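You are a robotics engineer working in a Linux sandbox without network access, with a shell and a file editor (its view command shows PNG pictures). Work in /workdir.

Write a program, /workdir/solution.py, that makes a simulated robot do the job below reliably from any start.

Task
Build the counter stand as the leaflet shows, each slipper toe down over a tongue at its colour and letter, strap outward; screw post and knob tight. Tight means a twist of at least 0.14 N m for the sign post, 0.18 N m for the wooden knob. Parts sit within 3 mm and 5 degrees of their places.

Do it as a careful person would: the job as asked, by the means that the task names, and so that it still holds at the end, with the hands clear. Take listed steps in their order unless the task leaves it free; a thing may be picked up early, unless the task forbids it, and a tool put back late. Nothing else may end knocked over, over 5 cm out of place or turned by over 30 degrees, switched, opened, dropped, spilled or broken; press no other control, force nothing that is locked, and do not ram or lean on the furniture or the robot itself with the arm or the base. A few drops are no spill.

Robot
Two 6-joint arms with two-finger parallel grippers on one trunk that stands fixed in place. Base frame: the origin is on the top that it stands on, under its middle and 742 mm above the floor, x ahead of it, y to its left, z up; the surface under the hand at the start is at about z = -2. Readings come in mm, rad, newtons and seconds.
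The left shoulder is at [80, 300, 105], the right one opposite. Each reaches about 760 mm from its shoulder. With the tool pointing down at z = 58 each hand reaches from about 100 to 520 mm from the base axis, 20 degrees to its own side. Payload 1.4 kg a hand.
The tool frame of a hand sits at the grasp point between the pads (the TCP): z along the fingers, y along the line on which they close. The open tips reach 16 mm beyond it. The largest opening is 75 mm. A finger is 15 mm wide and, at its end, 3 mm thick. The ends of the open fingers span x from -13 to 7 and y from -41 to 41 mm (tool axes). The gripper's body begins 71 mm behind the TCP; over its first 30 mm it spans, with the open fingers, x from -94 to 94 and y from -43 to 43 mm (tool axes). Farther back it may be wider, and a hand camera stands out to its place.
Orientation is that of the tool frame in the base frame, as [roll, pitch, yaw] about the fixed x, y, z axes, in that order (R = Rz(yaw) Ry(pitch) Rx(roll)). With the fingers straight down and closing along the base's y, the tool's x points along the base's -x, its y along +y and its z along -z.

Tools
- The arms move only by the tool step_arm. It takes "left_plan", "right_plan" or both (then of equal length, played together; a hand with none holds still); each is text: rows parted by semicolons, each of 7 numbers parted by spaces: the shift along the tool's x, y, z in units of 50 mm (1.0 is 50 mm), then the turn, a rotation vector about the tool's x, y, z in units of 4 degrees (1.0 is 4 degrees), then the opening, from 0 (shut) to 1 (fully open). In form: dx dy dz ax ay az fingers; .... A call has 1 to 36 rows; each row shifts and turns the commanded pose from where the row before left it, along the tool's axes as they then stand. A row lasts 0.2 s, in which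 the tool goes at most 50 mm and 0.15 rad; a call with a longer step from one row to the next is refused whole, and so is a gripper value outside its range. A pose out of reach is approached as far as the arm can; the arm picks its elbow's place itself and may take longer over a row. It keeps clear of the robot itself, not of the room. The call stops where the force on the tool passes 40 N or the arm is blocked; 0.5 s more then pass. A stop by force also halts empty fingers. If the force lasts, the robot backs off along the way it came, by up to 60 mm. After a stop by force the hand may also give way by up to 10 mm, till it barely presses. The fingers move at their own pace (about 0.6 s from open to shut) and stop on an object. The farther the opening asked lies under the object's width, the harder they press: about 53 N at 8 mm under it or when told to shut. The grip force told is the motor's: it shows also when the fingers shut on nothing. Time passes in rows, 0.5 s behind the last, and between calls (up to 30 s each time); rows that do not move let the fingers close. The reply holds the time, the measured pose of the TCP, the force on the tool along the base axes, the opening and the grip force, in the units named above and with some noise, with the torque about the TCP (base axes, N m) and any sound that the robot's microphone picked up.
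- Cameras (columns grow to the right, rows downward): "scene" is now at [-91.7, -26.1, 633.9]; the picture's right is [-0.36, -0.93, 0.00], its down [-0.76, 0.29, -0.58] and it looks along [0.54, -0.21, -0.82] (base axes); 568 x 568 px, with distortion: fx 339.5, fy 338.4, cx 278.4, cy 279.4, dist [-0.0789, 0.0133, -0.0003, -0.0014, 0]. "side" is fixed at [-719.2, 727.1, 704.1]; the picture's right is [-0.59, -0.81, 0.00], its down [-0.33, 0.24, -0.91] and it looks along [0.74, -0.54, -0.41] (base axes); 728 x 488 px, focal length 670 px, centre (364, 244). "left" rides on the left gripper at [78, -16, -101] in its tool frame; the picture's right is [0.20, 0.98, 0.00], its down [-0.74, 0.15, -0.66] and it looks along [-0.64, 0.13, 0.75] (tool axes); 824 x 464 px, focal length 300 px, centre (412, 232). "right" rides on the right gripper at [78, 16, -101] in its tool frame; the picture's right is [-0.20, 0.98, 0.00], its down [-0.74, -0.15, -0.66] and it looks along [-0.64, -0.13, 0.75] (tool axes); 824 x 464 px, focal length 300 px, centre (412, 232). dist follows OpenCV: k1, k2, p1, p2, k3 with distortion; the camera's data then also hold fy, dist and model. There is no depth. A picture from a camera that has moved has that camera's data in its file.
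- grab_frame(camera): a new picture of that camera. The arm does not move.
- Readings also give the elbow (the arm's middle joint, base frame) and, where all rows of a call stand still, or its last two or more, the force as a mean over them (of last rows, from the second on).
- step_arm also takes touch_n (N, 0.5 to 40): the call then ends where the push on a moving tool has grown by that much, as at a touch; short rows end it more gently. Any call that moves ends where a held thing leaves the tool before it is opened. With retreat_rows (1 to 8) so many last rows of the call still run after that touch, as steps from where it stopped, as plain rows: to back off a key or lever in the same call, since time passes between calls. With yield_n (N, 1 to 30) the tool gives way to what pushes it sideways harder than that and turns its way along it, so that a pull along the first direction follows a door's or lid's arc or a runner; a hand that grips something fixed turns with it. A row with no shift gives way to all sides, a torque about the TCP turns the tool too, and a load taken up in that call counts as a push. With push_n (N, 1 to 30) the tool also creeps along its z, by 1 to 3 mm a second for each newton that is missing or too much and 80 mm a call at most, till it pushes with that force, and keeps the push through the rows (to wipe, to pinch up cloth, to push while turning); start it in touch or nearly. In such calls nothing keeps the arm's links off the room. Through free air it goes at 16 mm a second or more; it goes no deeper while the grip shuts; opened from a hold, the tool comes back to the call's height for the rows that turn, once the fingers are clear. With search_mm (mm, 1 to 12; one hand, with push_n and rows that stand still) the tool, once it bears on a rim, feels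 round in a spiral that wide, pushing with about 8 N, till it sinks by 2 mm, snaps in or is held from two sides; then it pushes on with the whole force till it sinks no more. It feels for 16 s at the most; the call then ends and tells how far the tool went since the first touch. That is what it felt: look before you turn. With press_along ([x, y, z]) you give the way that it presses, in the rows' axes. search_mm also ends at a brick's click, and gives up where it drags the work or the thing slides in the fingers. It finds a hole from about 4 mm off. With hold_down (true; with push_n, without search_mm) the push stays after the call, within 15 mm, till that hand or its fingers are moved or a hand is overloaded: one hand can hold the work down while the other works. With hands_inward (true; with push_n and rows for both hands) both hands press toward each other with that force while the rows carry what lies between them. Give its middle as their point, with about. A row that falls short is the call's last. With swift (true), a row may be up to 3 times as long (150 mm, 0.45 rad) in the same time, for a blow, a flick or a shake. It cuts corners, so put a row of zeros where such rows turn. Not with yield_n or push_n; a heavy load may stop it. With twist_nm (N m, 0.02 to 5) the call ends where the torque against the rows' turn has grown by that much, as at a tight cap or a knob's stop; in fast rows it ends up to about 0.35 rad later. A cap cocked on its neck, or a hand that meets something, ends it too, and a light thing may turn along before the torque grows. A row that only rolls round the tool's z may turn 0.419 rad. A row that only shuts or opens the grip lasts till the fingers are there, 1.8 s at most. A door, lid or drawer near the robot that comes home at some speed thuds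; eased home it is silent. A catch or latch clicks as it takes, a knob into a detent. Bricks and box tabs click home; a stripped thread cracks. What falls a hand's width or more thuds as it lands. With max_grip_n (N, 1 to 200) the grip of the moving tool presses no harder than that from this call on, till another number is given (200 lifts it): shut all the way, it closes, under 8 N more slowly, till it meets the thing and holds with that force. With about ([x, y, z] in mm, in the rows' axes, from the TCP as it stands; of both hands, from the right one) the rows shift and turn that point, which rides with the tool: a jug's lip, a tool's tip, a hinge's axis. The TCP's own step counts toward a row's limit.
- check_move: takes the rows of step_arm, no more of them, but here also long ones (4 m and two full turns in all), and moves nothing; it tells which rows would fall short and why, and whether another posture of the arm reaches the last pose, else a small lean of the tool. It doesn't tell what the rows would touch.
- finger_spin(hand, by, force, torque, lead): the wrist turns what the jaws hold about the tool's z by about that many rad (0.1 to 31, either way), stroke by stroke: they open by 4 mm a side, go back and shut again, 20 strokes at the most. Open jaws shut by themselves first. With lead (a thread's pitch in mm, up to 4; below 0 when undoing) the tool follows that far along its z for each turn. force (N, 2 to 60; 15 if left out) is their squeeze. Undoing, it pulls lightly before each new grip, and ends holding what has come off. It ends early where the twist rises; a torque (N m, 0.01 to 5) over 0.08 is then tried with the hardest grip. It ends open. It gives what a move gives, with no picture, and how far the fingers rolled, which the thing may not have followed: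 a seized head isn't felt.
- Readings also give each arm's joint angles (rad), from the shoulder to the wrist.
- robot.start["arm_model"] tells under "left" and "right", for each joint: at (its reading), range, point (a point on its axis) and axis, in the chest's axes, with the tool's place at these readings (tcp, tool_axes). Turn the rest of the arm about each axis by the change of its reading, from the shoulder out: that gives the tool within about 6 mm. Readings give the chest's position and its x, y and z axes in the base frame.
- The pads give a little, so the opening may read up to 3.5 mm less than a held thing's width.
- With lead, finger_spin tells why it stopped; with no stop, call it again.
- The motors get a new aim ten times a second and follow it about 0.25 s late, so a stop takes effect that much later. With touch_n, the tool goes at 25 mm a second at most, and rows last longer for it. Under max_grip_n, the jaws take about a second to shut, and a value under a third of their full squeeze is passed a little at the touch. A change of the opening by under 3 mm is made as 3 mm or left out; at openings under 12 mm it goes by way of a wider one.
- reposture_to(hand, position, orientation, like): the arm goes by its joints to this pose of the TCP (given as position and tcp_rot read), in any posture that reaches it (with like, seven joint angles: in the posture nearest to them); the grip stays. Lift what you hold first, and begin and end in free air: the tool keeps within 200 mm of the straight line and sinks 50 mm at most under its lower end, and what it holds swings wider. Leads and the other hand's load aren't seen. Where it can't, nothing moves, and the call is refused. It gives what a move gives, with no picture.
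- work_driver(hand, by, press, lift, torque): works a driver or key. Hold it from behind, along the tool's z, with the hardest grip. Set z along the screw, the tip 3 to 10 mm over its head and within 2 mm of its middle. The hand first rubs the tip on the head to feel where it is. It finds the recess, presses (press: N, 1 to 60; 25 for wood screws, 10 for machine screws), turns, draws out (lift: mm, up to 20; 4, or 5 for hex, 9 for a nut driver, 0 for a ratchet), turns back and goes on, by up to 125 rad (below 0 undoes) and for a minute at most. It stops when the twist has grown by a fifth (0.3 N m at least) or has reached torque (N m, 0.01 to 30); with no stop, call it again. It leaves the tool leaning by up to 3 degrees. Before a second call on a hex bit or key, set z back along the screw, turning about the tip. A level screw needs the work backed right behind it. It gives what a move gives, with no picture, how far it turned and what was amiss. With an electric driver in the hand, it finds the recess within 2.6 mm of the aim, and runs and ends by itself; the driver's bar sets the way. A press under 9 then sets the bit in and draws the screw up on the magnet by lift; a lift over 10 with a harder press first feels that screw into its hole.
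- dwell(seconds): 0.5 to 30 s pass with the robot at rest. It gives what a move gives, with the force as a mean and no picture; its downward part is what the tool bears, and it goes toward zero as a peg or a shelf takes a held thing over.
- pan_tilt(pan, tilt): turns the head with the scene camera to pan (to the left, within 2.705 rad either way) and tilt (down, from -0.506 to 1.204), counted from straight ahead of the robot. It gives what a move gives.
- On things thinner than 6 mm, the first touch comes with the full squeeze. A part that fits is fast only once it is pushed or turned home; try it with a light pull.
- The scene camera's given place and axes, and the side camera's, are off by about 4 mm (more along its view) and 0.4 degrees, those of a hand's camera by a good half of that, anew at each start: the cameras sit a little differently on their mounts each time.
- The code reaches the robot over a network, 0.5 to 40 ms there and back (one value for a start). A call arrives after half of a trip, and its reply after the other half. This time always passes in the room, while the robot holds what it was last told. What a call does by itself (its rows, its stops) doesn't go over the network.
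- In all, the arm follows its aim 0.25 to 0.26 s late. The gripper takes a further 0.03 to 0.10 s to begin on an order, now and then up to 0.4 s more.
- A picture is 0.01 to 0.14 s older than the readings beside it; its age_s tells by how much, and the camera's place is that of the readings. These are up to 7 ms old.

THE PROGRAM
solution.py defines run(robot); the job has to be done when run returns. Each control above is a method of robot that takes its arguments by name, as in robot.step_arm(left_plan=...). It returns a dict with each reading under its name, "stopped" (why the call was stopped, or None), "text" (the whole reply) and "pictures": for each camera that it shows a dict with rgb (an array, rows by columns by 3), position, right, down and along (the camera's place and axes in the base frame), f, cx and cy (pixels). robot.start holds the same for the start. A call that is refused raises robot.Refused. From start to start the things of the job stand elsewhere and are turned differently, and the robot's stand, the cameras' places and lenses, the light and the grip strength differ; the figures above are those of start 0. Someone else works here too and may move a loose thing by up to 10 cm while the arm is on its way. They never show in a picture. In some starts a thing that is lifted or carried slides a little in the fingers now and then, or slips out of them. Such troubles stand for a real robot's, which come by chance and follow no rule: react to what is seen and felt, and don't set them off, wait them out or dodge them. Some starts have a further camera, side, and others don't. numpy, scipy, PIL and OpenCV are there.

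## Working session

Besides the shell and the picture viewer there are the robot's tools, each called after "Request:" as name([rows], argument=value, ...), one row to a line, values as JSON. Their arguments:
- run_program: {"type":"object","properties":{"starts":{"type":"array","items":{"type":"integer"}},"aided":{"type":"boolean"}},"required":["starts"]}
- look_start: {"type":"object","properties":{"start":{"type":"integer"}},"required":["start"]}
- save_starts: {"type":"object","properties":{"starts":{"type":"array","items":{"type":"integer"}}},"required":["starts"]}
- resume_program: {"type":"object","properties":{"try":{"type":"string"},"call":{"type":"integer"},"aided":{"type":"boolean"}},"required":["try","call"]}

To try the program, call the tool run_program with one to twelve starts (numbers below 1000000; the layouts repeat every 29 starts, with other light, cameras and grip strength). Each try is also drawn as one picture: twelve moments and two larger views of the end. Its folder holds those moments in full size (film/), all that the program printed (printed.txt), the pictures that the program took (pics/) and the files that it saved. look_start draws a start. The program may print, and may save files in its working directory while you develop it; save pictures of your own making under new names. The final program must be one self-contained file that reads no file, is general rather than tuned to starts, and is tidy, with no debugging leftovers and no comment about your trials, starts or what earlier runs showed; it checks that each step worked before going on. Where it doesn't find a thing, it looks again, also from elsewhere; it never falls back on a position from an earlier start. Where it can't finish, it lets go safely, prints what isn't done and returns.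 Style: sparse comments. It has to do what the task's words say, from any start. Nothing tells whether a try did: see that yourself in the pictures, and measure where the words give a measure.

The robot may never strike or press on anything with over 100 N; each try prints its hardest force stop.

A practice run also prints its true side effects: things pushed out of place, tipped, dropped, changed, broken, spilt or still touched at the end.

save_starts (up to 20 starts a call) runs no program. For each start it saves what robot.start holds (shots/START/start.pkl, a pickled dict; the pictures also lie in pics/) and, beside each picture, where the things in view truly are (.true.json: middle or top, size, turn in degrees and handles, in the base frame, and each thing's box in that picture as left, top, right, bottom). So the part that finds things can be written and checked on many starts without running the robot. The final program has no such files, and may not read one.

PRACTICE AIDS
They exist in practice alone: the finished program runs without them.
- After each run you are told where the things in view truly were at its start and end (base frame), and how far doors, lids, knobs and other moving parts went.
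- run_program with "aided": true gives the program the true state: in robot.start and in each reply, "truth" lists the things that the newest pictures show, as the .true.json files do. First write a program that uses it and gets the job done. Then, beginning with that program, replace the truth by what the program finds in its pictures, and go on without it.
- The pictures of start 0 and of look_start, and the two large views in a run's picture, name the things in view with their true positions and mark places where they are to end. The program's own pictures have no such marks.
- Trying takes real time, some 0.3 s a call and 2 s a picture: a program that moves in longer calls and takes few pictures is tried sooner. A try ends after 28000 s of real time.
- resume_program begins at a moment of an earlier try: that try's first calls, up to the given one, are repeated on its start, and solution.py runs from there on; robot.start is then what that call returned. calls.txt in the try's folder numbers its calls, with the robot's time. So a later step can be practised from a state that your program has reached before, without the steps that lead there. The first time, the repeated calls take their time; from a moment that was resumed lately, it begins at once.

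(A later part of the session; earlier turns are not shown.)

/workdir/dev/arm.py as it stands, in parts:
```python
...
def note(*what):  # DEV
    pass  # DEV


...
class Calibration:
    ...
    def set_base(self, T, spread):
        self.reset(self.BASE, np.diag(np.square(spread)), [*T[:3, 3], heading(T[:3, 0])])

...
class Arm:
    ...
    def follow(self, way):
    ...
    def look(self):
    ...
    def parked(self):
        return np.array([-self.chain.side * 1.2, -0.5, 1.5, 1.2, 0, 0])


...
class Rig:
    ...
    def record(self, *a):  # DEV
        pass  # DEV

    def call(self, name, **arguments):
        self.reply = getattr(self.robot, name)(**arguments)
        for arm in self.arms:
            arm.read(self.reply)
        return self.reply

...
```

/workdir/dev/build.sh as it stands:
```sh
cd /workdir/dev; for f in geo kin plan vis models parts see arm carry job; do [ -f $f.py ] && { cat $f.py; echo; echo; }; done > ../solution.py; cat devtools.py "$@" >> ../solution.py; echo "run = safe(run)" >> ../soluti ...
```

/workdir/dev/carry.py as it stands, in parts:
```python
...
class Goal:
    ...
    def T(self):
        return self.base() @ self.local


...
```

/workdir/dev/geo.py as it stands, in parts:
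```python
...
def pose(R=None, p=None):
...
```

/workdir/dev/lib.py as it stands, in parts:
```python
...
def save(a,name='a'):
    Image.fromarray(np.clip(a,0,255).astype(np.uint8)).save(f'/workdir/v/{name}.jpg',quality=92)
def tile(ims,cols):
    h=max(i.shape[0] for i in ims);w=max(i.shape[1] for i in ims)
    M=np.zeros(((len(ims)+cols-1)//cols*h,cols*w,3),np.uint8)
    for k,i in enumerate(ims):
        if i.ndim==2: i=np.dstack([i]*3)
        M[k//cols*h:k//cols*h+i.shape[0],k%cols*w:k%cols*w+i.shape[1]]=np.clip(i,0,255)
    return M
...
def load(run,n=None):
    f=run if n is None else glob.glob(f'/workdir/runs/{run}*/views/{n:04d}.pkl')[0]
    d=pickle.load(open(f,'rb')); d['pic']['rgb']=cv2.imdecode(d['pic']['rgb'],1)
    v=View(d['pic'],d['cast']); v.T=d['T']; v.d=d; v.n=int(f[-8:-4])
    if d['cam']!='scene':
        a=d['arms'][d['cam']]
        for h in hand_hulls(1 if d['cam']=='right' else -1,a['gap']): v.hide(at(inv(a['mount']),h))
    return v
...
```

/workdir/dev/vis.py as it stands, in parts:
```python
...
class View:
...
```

View /workdir/v/a.jpg

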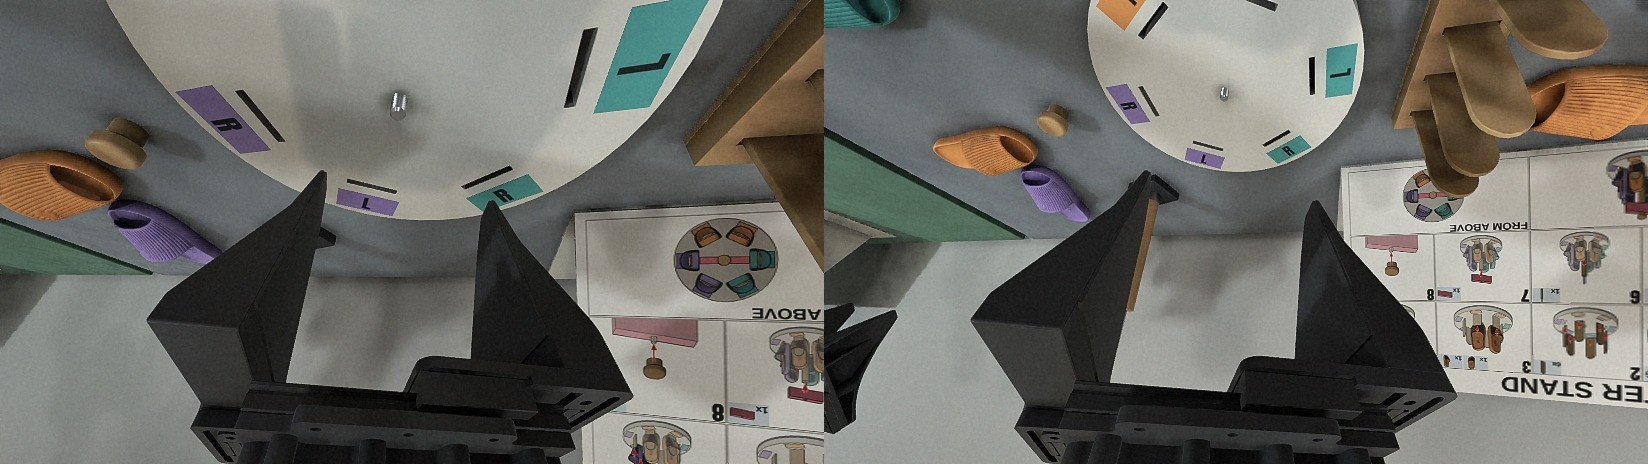

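```bash
cd /workdir/dev; cat > s11.py <<'EOF'
from lib import *
im=np.array(Image.open('/workdir/runs/004_start17/pics/025_left.png').convert('RGB'))
c=cv2.resize(im[205:315,665:790],None,fx=8,fy=8,interpolation=cv2.INTER_CUBIC)
save(c)
EOF
python3 s11.py
```

```text
(no output)
```

View /workdir/v/a.jpg

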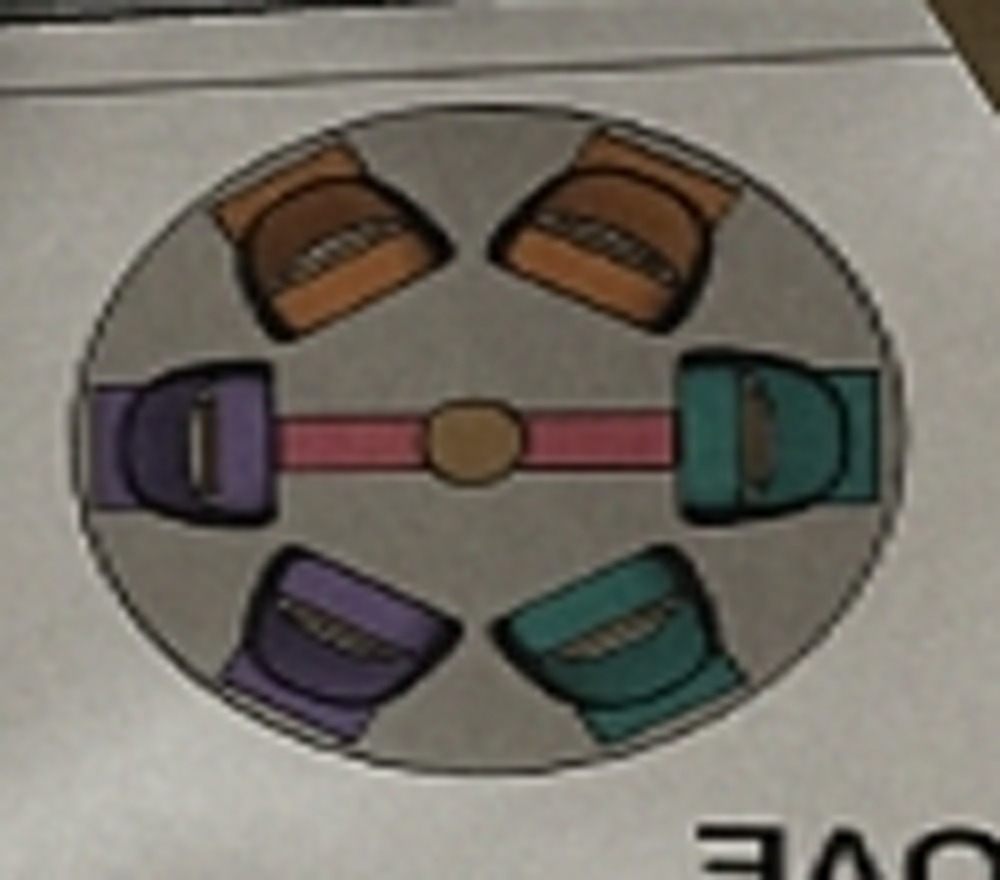

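```bash
cd /workdir/dev
cat > t12.py <<'EOF'
def run(robot):
    rig = Rig(robot); rig.cal.set_base(pose(p=[2000, 0, 25]), [1] * 4)
    for a in rig.arms:
        q = a.q; one = q.copy(); one[1] = -.1; two = a.parked(); two[0] = q[0]
        a.follow([q, one, two, a.parked()])
    for pan, tilt in ((.9, .85), (0, .85), (-.9, .85)):
        rig.call('pan_tilt', pan=pan, tilt=tilt); note(list(rig.reply.get('pictures', {})))
        p = rig.robot.grab_frame(camera='scene')['pictures']['scene']; rig.record(View(p), p, None)
    for a in rig.arms: a.look()
EOF
sh build.sh t12.py
```

```text
(no output)
```

Request:
run_program(starts=[0,1,2,3,5,7,8,9], aided=true)

```text
start 0: the program ran to its end; ended at 17 s after 12 calls; force stops 0; side effects: none; picture: runs/018_start0/film.png
truly, at the start (base frame, mm): stand base middle [394.0, -194.0, 18.0], turned -82.0 degrees; small orange right-foot slipper middle [388.0, -584.0, 22.0], turned -14.0 degrees; small orange left-foot slipper middle [428.0, 163.0, 22.0], turned -172.0 degrees; small purple right-foot slipper middle [150.0, 161.0, 22.0], turned 86.0 degrees; small purple left-foot slipper middle [573.0, -595.0, 22.0], turned 173.0 degrees; small teal right-foot slipper middle [220.0, -543.0, 22.0], turned -2.0 degrees; small teal left-foot slipper middle [297.0, 160.0, 22.0], turned 177.0 degrees; wooden tongue middle [272.0, 7.0, 64.0], turned -93.0 degrees; wooden tongue middle [306.0, 5.0, 64.0], turned -93.0 degrees; wooden tongue middle [346.0, 2.0, 64.0], turned -93.0 degrees; wooden tongue middle [392.0, 0.0, 64.0], turned -93.0 degrees; wooden tongue middle [432.0, -3.0, 64.0], turned -93.0 degrees; wooden tongue middle [466.0, -5.0, 64.0], turned -93.0 degrees; stand sign middle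 [202.0, -306.0, 23.0], turned -88.0 degrees; sign post middle [516.0, -383.0, 138.0], turned -85.0 degrees; wooden knob middle [323.0, -389.0, 12.0], turned 174.0 degrees
truly, at the end (base frame, mm): stand base middle [394.0, -194.0, 18.0], turned -82.0 degrees; small orange right-foot slipper middle [388.0, -584.0, 22.0], turned -14.0 degrees; small orange left-foot slipper middle [428.0, 163.0, 22.0], turned -172.0 degrees; small purple right-foot slipper middle [150.0, 161.0, 22.0], turned 86.0 degrees; small purple left-foot slipper middle [573.0, -595.0, 22.0], turned 173.0 degrees; small teal right-foot slipper middle [220.0, -543.0, 22.0], turned -2.0 degrees; small teal left-foot slipper middle [297.0, 160.0, 22.0], turned 177.0 degrees; wooden tongue middle [272.0, 7.0, 64.0], turned -93.0 degrees; wooden tongue middle [306.0, 5.0, 64.0], turned -93.0 degrees; wooden tongue middle [346.0, 2.0, 64.0], turned -93.0 degrees; wooden tongue middle [392.0, 0.0, 64.0], turned -93.0 degrees; wooden tongue middle [432.0, -3.0, 64.0], turned -93.0 degrees; wooden tongue middle [466.0, -5.0, 64.0], turned -93.0 degrees; stand sign middle [202.0, -306.0, 23.0], turned -88.0 degrees; sign post middle [516.0, -383.0, 138.0], turned -85.0 degrees; wooden knob middle [323.0, -389.0, 12.0], turned 174.0 degrees

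start 1: the program ran to its end; ended at 15 s after 12 calls; force stops 0; side effects: none; picture: runs/018_start1/film.png
truly, at the start (base frame, mm): stand base middle [402.0, 194.0, 11.0], turned 11.0 degrees; small orange right-foot slipper middle [387.0, -178.0, 15.0], turned -23.0 degrees; small orange left-foot slipper middle [394.0, 549.0, 15.0], turned 179.0 degrees; small purple right-foot slipper middle [42.0, 567.0, 15.0], turned -154.0 degrees; small purple left-foot slipper middle [590.0, -61.0, 15.0], turned 14.0 degrees; small teal right-foot slipper middle [231.0, -197.0, 15.0], turned -21.0 degrees; small teal left-foot slipper middle [234.0, 571.0, 15.0], turned -175.0 degrees; wooden tongue middle [135.0, 380.0, 57.0], turned -89.0 degrees; wooden tongue middle [169.0, 381.0, 57.0], turned -89.0 degrees; wooden tongue middle [209.0, 381.0, 57.0], turned -89.0 degrees; wooden tongue middle [255.0, 382.0, 57.0], turned -89.0 degrees; wooden tongue middle [295.0, 383.0, 57.0], turned -89.0 degrees; wooden tongue middle [329.0, 384.0, 57.0], turned -89.0 degrees; stand sign middle [156.0, 1.0, 16.0], turned 61.0 degrees; sign post middle [449.0, -10.0, 131.0], turned -81.0 degrees; wooden knob middle [159.0, 97.0, 5.0], turned 61.0 degrees
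truly, at the end (base frame, mm): stand base middle [402.0, 194.0, 11.0], turned 11.0 degrees; small orange right-foot slipper middle [387.0, -178.0, 15.0], turned -23.0 degrees; small orange left-foot slipper middle [394.0, 549.0, 15.0], turned 179.0 degrees; small purple right-foot slipper middle [42.0, 567.0, 15.0], turned -154.0 degrees; small purple left-foot slipper middle [590.0, -61.0, 15.0], turned 14.0 degrees; small teal right-foot slipper middle [231.0, -197.0, 15.0], turned -21.0 degrees; small teal left-foot slipper middle [234.0, 571.0, 15.0], turned -175.0 degrees; wooden tongue middle [135.0, 380.0, 57.0], turned -89.0 degrees; wooden tongue middle [169.0, 381.0, 57.0], turned -89.0 degrees; wooden tongue middle [209.0, 381.0, 57.0], turned -89.0 degrees; wooden tongue middle [255.0, 382.0, 57.0], turned -89.0 degrees; wooden tongue middle [295.0, 383.0, 57.0], turned -89.0 degrees; wooden tongue middle [329.0, 384.0, 57.0], turned -89.0 degrees; stand sign middle [156.0, 1.0, 16.0], turned 61.0 degrees; sign post middle [449.0, -10.0, 131.0], turned -81.0 degrees; wooden knob middle [159.0, 97.0, 5.0], turned 61.0 degrees

start 2: the program ran to its end; ended at 17 s after 12 calls; force stops 0; side effects: none; picture: runs/018_start2/film.png
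truly, at the start (base frame, mm): stand base middle [406.0, -135.0, 16.0], turned -87.0 degrees; small orange right-foot slipper middle [540.0, -382.0, 20.0], turned 4.0 degrees; small orange left-foot slipper middle [450.0, 229.0, 20.0], turned -169.0 degrees; small purple right-foot slipper middle [265.0, 215.0, 20.0], turned -176.0 degrees; small purple left-foot slipper middle [491.0, -584.0, 20.0], turned 124.0 degrees; small teal right-foot slipper middle [326.0, -597.0, 20.0], turned -173.0 degrees; small teal left-foot slipper middle [361.0, 216.0, 20.0], turned -173.0 degrees; wooden tongue middle [196.0, 70.0, 62.0], turned -95.0 degrees; wooden tongue middle [230.0, 68.0, 62.0], turned -95.0 degrees; wooden tongue middle [270.0, 64.0, 62.0], turned -95.0 degrees; wooden tongue middle [316.0, 61.0, 62.0], turned -95.0 degrees; wooden tongue middle [356.0, 57.0, 62.0], turned -95.0 degrees; wooden tongue middle [390.0, 55.0, 62.0], turned -95.0 degrees; stand sign middle [129.0, -178.0, 21.0], turned 100.0 degrees; sign post middle [648.0, -261.0, 135.0], turned -114.0 degrees; wooden knob middle [207.0, -378.0, 10.0], turned -111.0 degrees
truly, at the end (base frame, mm): stand base middle [406.0, -135.0, 16.0], turned -87.0 degrees; small orange right-foot slipper middle [540.0, -382.0, 20.0], turned 4.0 degrees; small orange left-foot slipper middle [450.0, 229.0, 20.0], turned -169.0 degrees; small purple right-foot slipper middle [265.0, 215.0, 20.0], turned -176.0 degrees; small purple left-foot slipper middle [491.0, -584.0, 20.0], turned 124.0 degrees; small teal right-foot slipper middle [326.0, -597.0, 20.0], turned -173.0 degrees; small teal left-foot slipper middle [361.0, 216.0, 20.0], turned -173.0 degrees; wooden tongue middle [196.0, 70.0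, 62.0], turned -95.0 degrees; wooden tongue middle [230.0, 68.0, 62.0], turned -95.0 degrees; wooden tongue middle [270.0, 64.0, 62.0], turned -95.0 degrees; wooden tongue middle [316.0, 61.0, 62.0], turned -95.0 degrees; wooden tongue middle [356.0, 57.0, 62.0], turned -95.0 degrees; wooden tongue middle [390.0, 55.0, 62.0], turned -95.0 degrees; stand sign middle [129.0, -178.0, 21.0], turned 100.0 degrees; sign post middle [648.0, -261.0, 135.0], turned -114.0 degrees; wooden knob middle [207.0, -378.0, 10.0], turned -111.0 degrees

start 3: the program ran to its end; ended at 17 s after 12 calls; force stops 0; side effects: none; picture: runs/018_start3/film.png
truly, at the start (base frame, mm): stand base middle [366.0, -195.0, 13.0], turned 89.0 degrees; small orange right-foot slipper middle [363.0, -592.0, 17.0], turned 13.0 degrees; small orange left-foot slipper middle [423.0, 191.0, 17.0], turned -173.0 degrees; small purple right-foot slipper middle [177.0, 185.0, 17.0], turned 176.0 degrees; small purple left-foot slipper middle [581.0, -572.0, 17.0], turned 176.0 degrees; small teal right-foot slipper middle [116.0, -543.0, 17.0], turned -122.0 degrees; small teal left-foot slipper middle [311.0, 170.0, 17.0], turned -163.0 degrees; wooden tongue middle [151.0, -21.0, 59.0], turned -79.0 degrees; wooden tongue middle [184.0, -14.0, 59.0], turned -79.0 degrees; wooden tongue middle [223.0, -6.0, 59.0], turned -79.0 degrees; wooden tongue middle [268.0, 3.0, 59.0], turned -79.0 degrees; wooden tongue middle [308.0, 11.0, 59.0], turned -79.0 degrees; wooden tongue middle [341.0, 18.0, 59.0], turned -79.0 degrees; stand sign middle [343.0, -424.0, 18.0], turned -25.0 degrees; sign post middle [479.0, -396.0, 132.0], turned -80.0 degrees; wooden knob middle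 [554.0, -371.0, 7.0], turned 130.0 degrees
truly, at the end (base frame, mm): stand base middle [366.0, -195.0, 13.0], turned 89.0 degrees; small orange right-foot slipper middle [363.0, -592.0, 17.0], turned 13.0 degrees; small orange left-foot slipper middle [423.0, 191.0, 17.0], turned -173.0 degrees; small purple right-foot slipper middle [177.0, 185.0, 17.0], turned 176.0 degrees; small purple left-foot slipper middle [581.0, -572.0, 17.0], turned 176.0 degrees; small teal right-foot slipper middle [116.0, -543.0, 17.0], turned -122.0 degrees; small teal left-foot slipper middle [311.0, 170.0, 17.0], turned -163.0 degrees; wooden tongue middle [151.0, -21.0, 59.0], turned -79.0 degrees; wooden tongue middle [184.0, -14.0, 59.0], turned -79.0 degrees; wooden tongue middle [223.0, -6.0, 59.0], turned -79.0 degrees; wooden tongue middle [268.0, 3.0, 59.0], turned -79.0 degrees; wooden tongue middle [308.0, 11.0, 59.0], turned -79.0 degrees; wooden tongue middle [341.0, 18.0, 59.0], turned -79.0 degrees; stand sign middle [343.0, -424.0, 18.0], turned -25.0 degrees; sign post middle [479.0, -396.0, 132.0], turned -80.0 degrees; wooden knob middle [554.0, -371.0, 7.0], turned 130.0 degrees

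start 5: the program ran to its end; ended at 15 s after 12 calls; force stops 0; side effects: none; picture: runs/018_start5/film.png
truly, at the start (base frame, mm): stand base middle [519.0, 129.0, 11.0], turned -4.0 degrees; small orange right-foot slipper middle [320.0, -96.0, 15.0], turned -31.0 degrees; small orange left-foot slipper middle [503.0, 521.0, 15.0], turned 179.0 degrees; small purple right-foot slipper middle [265.0, 555.0, 15.0], turned -100.0 degrees; small purple left-foot slipper middle [517.0, -215.0, 15.0], turned -145.0 degrees; small teal right-foot slipper middle [93.0, -139.0, 15.0], turned 95.0 degrees; small teal left-foot slipper middle [408.0, 570.0, 15.0], turned -10.0 degrees; wooden tongue middle [195.0, 422.0, 57.0], turned -107.0 degrees; wooden tongue middle [228.0, 412.0, 57.0], turned -107.0 degrees; wooden tongue middle [266.0, 400.0, 57.0], turned -107.0 degrees; wooden tongue middle [310.0, 386.0, 57.0], turned -107.0 degrees; wooden tongue middle [348.0, 374.0, 57.0], turned -107.0 degrees; wooden tongue middle [381.0, 364.0, 57.0], turned -107.0 degrees; stand sign middle [284.0, 48.0, 16.0], turned 166.0 degrees; sign post middle [496.0, -67.0, 130.0], turned -87.0 degrees; wooden knob middle [128.0, 112.0, 5.0], turned 62.0 degrees
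truly, at the end (base frame, mm): stand base middle [519.0, 129.0, 11.0], turned -4.0 degrees; small orange right-foot slipper middle [320.0, -96.0, 15.0], turned -31.0 degrees; small orange left-foot slipper middle [503.0, 521.0, 15.0], turned 179.0 degrees; small purple right-foot slipper middle [265.0, 555.0, 15.0], turned -100.0 degrees; small purple left-foot slipper middle [517.0, -215.0, 15.0], turned -145.0 degrees; small teal right-foot slipper middle [93.0, -139.0, 15.0], turned 95.0 degrees; small teal left-foot slipper middle [408.0, 570.0, 15.0], turned -10.0 degrees; wooden tongue middle [195.0, 422.0, 57.0], turned -107.0 degrees; wooden tongue middle [228.0, 412.0, 57.0], turned -107.0 degrees; wooden tongue middle [266.0, 400.0, 57.0], turned -107.0 degrees; wooden tongue middle [310.0, 386.0, 57.0], turned -107.0 degrees; wooden tongue middle [348.0, 374.0, 57.0], turned -107.0 degrees; wooden tongue middle [381.0, 364.0, 57.0], turned -107.0 degrees; stand sign middle [284.0, 48.0, 16.0], turned 166.0 degrees; sign post middle [496.0, -67.0, 130.0], turned -87.0 degrees; wooden knob middle [128.0, 112.0, 5.0], turned 62.0 degrees

start 7: the program ran to its end; ended at 17 s after 12 calls; force stops 0; side effects: none; picture: runs/018_start7/film.png
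truly, at the start (base frame, mm): stand base middle [538.0, -187.0, 11.0], turned -83.0 degrees; small orange right-foot slipper middle [389.0, -574.0, 15.0], turned 16.0 degrees; small orange left-foot slipper middle [455.0, 202.0, 15.0], turned 180.0 degrees; small purple right-foot slipper middle [188.0, 226.0, 15.0], turned -26.0 degrees; small purple left-foot slipper middle [548.0, -430.0, 15.0], turned 175.0 degrees; small teal right-foot slipper middle [173.0, -592.0, 15.0], turned -161.0 degrees; small teal left-foot slipper middle [350.0, 182.0, 15.0], turned -161.0 degrees; wooden tongue middle [209.0, 25.0, 57.0], turned -84.0 degrees; wooden tongue middle [243.0, 28.0, 57.0], turned -84.0 degrees; wooden tongue middle [283.0, 33.0, 57.0], turned -84.0 degrees; wooden tongue middle [328.0, 38.0, 57.0], turned -84.0 degrees; wooden tongue middle [368.0, 42.0, 57.0], turned -84.0 degrees; wooden tongue middle [402.0, 46.0, 57.0], turned -84.0 degrees; stand sign middle [219.0, -414.0, 16.0], turned 75.0 degrees; sign post middle [411.0, -403.0, 130.0], turned -74.0 degrees; wooden knob middle [136.0, -214.0, 5.0], turned -134.0 degrees
truly, at the end (base frame, mm): stand base middle [538.0, -187.0, 11.0], turned -83.0 degrees; small orange right-foot slipper middle [389.0, -574.0, 15.0], turned 16.0 degrees; small orange left-foot slipper middle [455.0, 202.0, 15.0], turned 180.0 degrees; small purple right-foot slipper middle [188.0, 226.0, 15.0], turned -26.0 degrees; small purple left-foot slipper middle [548.0, -430.0, 15.0], turned 175.0 degrees; small teal right-foot slipper middle [173.0, -592.0, 15.0], turned -161.0 degrees; small teal left-foot slipper middle [350.0, 182.0, 15.0], turned -161.0 degrees; wooden tongue middle [209.0, 25.0, 57.0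], turned -84.0 degrees; wooden tongue middle [243.0, 28.0, 57.0], turned -84.0 degrees; wooden tongue middle [283.0, 33.0, 57.0], turned -84.0 degrees; wooden tongue middle [328.0, 38.0, 57.0], turned -84.0 degrees; wooden tongue middle [368.0, 42.0, 57.0], turned -84.0 degrees; wooden tongue middle [402.0, 46.0, 57.0], turned -84.0 degrees; stand sign middle [219.0, -414.0, 16.0], turned 75.0 degrees; sign post middle [411.0, -403.0, 130.0], turned -74.0 degrees; wooden knob middle [136.0, -214.0, 5.0], turned -134.0 degrees

start 8: the program ran to its end; ended at 16 s after 12 calls; force stops 0; side effects: none; picture: runs/018_start8/film.png
truly, at the start (base frame, mm): stand base middle [355.0, 122.0, 11.0], turned -84.0 degrees; small orange right-foot slipper middle [376.0, -246.0, 15.0], turned 0.0 degrees; small orange left-foot slipper middle [425.0, 537.0, 15.0], turned -179.0 degrees; small purple right-foot slipper middle [164.0, 515.0, 15.0], turned -138.0 degrees; small purple left-foot slipper middle [527.0, -200.0, 15.0], turned 25.0 degrees; small teal right-foot slipper middle [265.0, -186.0, 15.0], turned -20.0 degrees; small teal left-foot slipper middle [315.0, 523.0, 15.0], turned -174.0 degrees; wooden tongue middle [243.0, 351.0, 57.0], turned -86.0 degrees; wooden tongue middle [277.0, 353.0, 57.0], turned -86.0 degrees; wooden tongue middle [316.0, 356.0, 57.0], turned -86.0 degrees; wooden tongue middle [362.0, 359.0, 57.0], turned -86.0 degrees; wooden tongue middle [402.0, 362.0, 57.0], turned -86.0 degrees; wooden tongue middle [436.0, 364.0, 57.0], turned -86.0 degrees; stand sign middle [588.0, 184.0, 16.0], turned -21.0 degrees; sign post middle [565.0, -32.0, 130.0], turned -93.0 degrees; wooden knob middle [146.0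, 54.0, 5.0], turned -84.0 degrees
truly, at the end (base frame, mm): stand base middle [355.0, 122.0, 11.0], turned -84.0 degrees; small orange right-foot slipper middle [376.0, -246.0, 15.0], turned 0.0 degrees; small orange left-foot slipper middle [425.0, 537.0, 15.0], turned -179.0 degrees; small purple right-foot slipper middle [164.0, 515.0, 15.0], turned -138.0 degrees; small purple left-foot slipper middle [527.0, -200.0, 15.0], turned 25.0 degrees; small teal right-foot slipper middle [265.0, -186.0, 15.0], turned -20.0 degrees; small teal left-foot slipper middle [315.0, 523.0, 15.0], turned -174.0 degrees; wooden tongue middle [243.0, 351.0, 57.0], turned -86.0 degrees; wooden tongue middle [277.0, 353.0, 57.0], turned -86.0 degrees; wooden tongue middle [316.0, 356.0, 57.0], turned -86.0 degrees; wooden tongue middle [362.0, 359.0, 57.0], turned -86.0 degrees; wooden tongue middle [402.0, 362.0, 57.0], turned -86.0 degrees; wooden tongue middle [436.0, 364.0, 57.0], turned -86.0 degrees; stand sign middle [588.0, 184.0, 16.0], turned -21.0 degrees; sign post middle [565.0, -32.0, 130.0], turned -93.0 degrees; wooden knob middle [146.0, 54.0, 5.0], turned -84.0 degrees

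start 9: the program ran to its end; ended at 15 s after 12 calls; force stops 0; side effects: none; picture: runs/018_start9/film.png
truly, at the start (base frame, mm): stand base middle [400.0, 150.0, 20.0], turned -6.0 degrees; small orange right-foot slipper middle [317.0, -100.0, 24.0], turned -6.0 degrees; small orange left-foot slipper middle [526.0, 629.0, 24.0], turned 175.0 degrees; small purple right-foot slipper middle [306.0, 643.0, 24.0], turned -20.0 degrees; small purple left-foot slipper middle [526.0, -219.0, 24.0], turned 19.0 degrees; small teal right-foot slipper middle [141.0, -118.0, 24.0], turned 101.0 degrees; small teal left-foot slipper middle [409.0, 548.0, 24.0], turned -177.0 degrees; wooden tongue middle [309.0, 399.0, 66.0], turned -110.0 degrees; wooden tongue middle [341.0, 388.0, 66.0], turned -110.0 degrees; wooden tongue middle [378.0, 374.0, 66.0], turned -110.0 degrees; wooden tongue middle [422.0, 359.0, 66.0], turned -110.0 degrees; wooden tongue middle [459.0, 345.0, 66.0], turned -110.0 degrees; wooden tongue middle [491.0, 333.0, 66.0], turned -110.0 degrees; stand sign middle [178.0, 65.0, 25.0], turned -23.0 degrees; sign post middle [579.0, 23.0, 140.0], turned -57.0 degrees; wooden knob middle [190.0, 180.0, 14.0], turned 129.0 degrees
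truly, at the end (base frame, mm): stand base middle [400.0, 150.0, 20.0], turned -6.0 degrees; small orange right-foot slipper middle [317.0, -100.0, 24.0], turned -6.0 degrees; small orange left-foot slipper middle [526.0, 629.0, 24.0], turned 175.0 degrees; small purple right-foot slipper middle [306.0, 643.0, 24.0], turned -20.0 degrees; small purple left-foot slipper middle [526.0, -219.0, 24.0], turned 19.0 degrees; small teal right-foot slipper middle [141.0, -118.0, 24.0], turned 101.0 degrees; small teal left-foot slipper middle [409.0, 548.0, 24.0], turned -177.0 degrees; wooden tongue middle [309.0, 399.0, 66.0], turned -110.0 degrees; wooden tongue middle [341.0, 388.0, 66.0], turned -110.0 degrees; wooden tongue middle [378.0, 374.0, 66.0], turned -110.0 degrees; wooden tongue middle [422.0, 359.0, 66.0], turned -110.0 degrees; wooden tongue middle [459.0, 345.0, 66.0], turned -110.0 degrees; wooden tongue middle [491.0, 333.0, 66.0], turned -110.0 degrees; stand sign middle [178.0, 65.0, 25.0], turned -23.0 degrees; sign post middle [579.0, 23.0, 140.0], turned -57.0 degrees; wooden knob middle [190.0, 180.0, 14.0], turned 129.0 degrees
```

```bash
cd /workdir/dev; python3 - <<'EOF'
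from lib import *
ims=[]
for r in sorted(glob.glob('/workdir/runs/018*')):
    V=[load(f) for f in sorted(glob.glob(r+'/views/*'))[:3]]
    print(r[-8:],V[0].rgb.shape,V[0].f,V[0].dist,V[1].T[:3,3])
    ims.append(np.hstack([cv2.resize(v.d['pic']['rgb'],(int(v.w*265/v.h),265),interpolation=cv2.INTER_AREA) for v in V]))
save(tile(ims,2))
EOF
```

```text
8_start0 (568, 568, 3) [339.5 338.4] [-0.08  0.01 -0.   -0.    0.  ] [-81.1   0.  641.9]
8_start1 (568, 568, 3) [270.8 269.8] [-0.08  0.01 -0.   -0.    0.  ] [-80.9   0.1 642. ]
8_start2 (568, 568, 3) [293.2 292.2] [-0.08  0.01 -0.   -0.    0.  ] [-81.   -0.1 642. ]
8_start3 (568, 568, 3) [275.8 274.9] [-0.08  0.01 -0.   -0.    0.  ] [-80.9   0.2 642. ]
8_start5 (568, 568, 3) [270.7 269.7] [-0.08  0.01 -0.   -0.    0.  ] [-80.9   0.1 642. ]
8_start7 (568, 568, 3) [285.8 284.8] [-0.08  0.01 -0.   -0.    0.  ] [-81.    0.1 641.8]
8_start8 (568, 568, 3) [301.6 300.5] [-0.08  0.01 -0.   -0.    0.  ] [-80.9   0.1 642. ]
8_start9 (568, 568, 3) [318.1 317. ] [-0.08  0.01 -0.   -0.    0.  ] [-81.   -0.  641.9]
```

View /workdir/v/a.jpg

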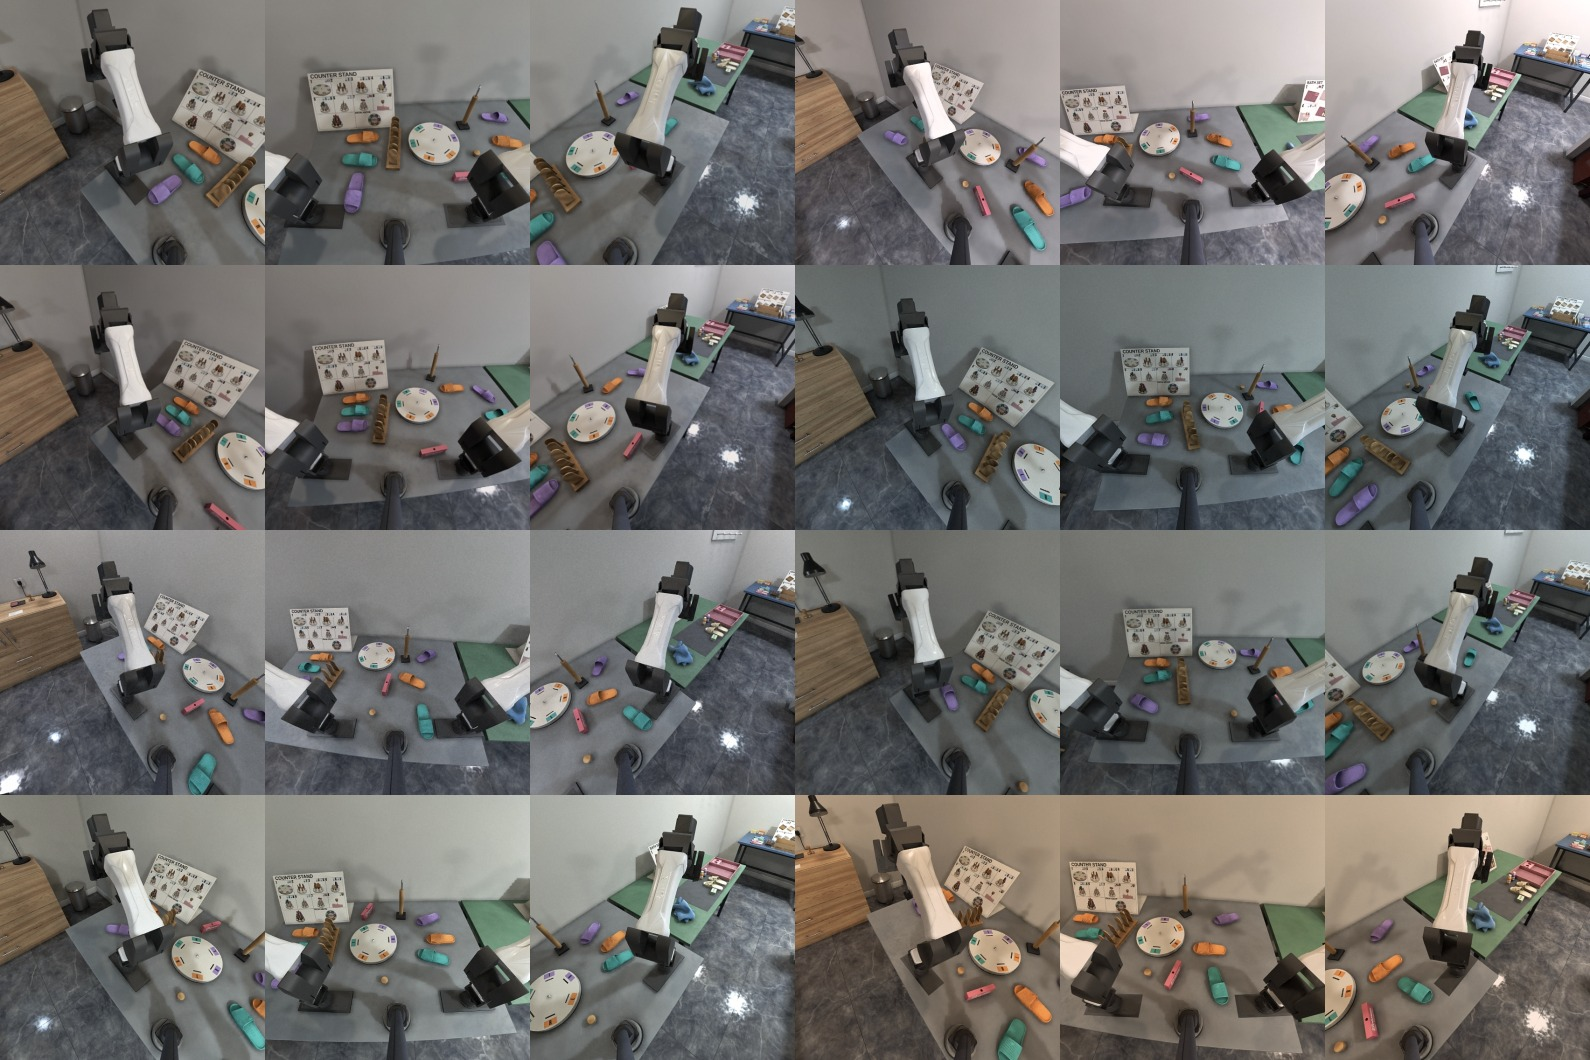

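```bash
cd /workdir; cd dev; ls -la; wc -l *.py; cat build.sh
```

```text
total 284
drwxr-xr-x 3 agent agent  4096 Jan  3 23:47 .
drwxr-xr-x 9 agent agent  4096 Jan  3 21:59 ..
-rw-r--r-- 1 agent agent 23972 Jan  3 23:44 arm.py
-rw-r--r-- 1 agent agent   264 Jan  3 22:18 build.sh
-rw-r--r-- 1 agent agent 13466 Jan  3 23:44 carry.py
-rw-r--r-- 1 agent agent 39750 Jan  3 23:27 cp.py
-rw-r--r-- 1 agent agent  4375 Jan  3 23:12 devtools.py
-rw-r--r-- 1 agent agent  2730 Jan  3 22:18 f1.py
-rw-r--r-- 1 agent agent  1900 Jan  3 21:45 geo.py
-rw-r--r-- 1 agent agent 13638 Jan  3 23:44 job.py
-rw-r--r-- 1 agent agent  2808 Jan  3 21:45 kin.py
-rw-r--r-- 1 agent agent   934 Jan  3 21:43 lay.py
-rw-r--r-- 1 agent agent   214 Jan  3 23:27 lg.sh
-rw-r--r-- 1 agent agent  3689 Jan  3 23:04 lib.py
-rw-r--r-- 1 agent agent   544 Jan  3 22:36 mkcp.py
-rw-r--r-- 1 agent agent  5292 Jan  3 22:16 models.py
-rw-r--r-- 1 agent agent   653 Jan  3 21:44 mont.py
drwxr-xr-x 2 agent agent  4096 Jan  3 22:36 old
-rw-r--r-- 1 agent agent  8188 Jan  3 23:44 parts.py
-rw-r--r-- 1 agent agent  6852 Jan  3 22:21 plan.py
-rw-r--r-- 1 agent agent   734 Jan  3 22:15 s1.py
-rw-r--r-- 1 agent agent   739 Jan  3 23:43 s10.py
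-rw-r--r-- 1 agent agent   191 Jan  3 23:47 s11.py
-rw-r--r-- 1 agent agent   506 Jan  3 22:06 s2.py
-rw-r--r-- 1 agent agent   652 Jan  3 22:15 s3.py
-rw-r--r-- 1 agent agent  1232 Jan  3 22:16 s4.py
-rw-r--r-- 1 agent agent  2719 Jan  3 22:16 s5.py
-rw-r--r-- 1 agent agent  1178 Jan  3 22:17 s6.py
-rw-r--r-- 1 agent agent  2098 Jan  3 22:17 s7.py
-rw-r--r-- 1 agent agent  1092 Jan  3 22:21 s8.py
-rw-r--r-- 1 agent agent  1103 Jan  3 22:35 s9.py
-rw-r--r-- 1 agent agent  1493 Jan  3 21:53 see.py
-rw-r--r-- 1 agent agent  1448 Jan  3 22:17 slip.npy
-rw-r--r-- 1 agent agent  4982 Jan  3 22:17 slipT.pkl
-rw-r--r-- 1 agent agent  1588 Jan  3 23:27 t10.py
-rw-r--r-- 1 agent agent  1364 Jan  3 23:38 t11.py
-rw-r--r-- 1 agent agent   513 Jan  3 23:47 t12.py
-rw-r--r-- 1 agent agent  2034 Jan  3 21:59 t4.py
-rw-r--r-- 1 agent agent  1466 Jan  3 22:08 t5.py
-rw-r--r-- 1 agent agent  2488 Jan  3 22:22 t6.py
-rw-r--r-- 1 agent agent  2707 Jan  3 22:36 t7.py
-rw-r--r-- 1 agent agent  2550 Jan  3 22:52 t8.py
-rw-r--r-- 1 agent agent  1789 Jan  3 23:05 t9.py
-rw-r--r-- 1 agent agent  2569 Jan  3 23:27 tboot.py
-rw-r--r-- 1 agent agent  7070 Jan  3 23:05 vis.py
   507 arm.py
   266 carry.py
     1 cp.py
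    70 devtools.py
    47 f1.py
    92 geo.py
   258 job.py
    68 kin.py
    13 lay.py
    68 lib.py
     9 mkcp.py
   121 models.py
    15 mont.py
   156 parts.py
   152 plan.py
    16 s1.py
    13 s10.py
     4 s11.py
    10 s2.py
    14 s3.py
    18 s4.py
    37 s5.py
    21 s6.py
    30 s7.py
    21 s8.py
    23 s9.py
    32 see.py
    28 t10.py
    23 t11.py
     9 t12.py
    29 t4.py
    23 t5.py
    40 t6.py
    40 t7.py
    41 t8.py
    30 t9.py
    39 tboot.py
   161 vis.py
  2545 total
cd /workdir/dev; for f in geo kin plan vis models parts see arm carry job; do [ -f $f.py ] && { cat $f.py; echo; echo; }; done > ../solution.py; cat devtools.py "$@" >> ../solution.py; echo "run = safe(run)" >> ../solution.py; python3 -m py_compile ../solution.py
```

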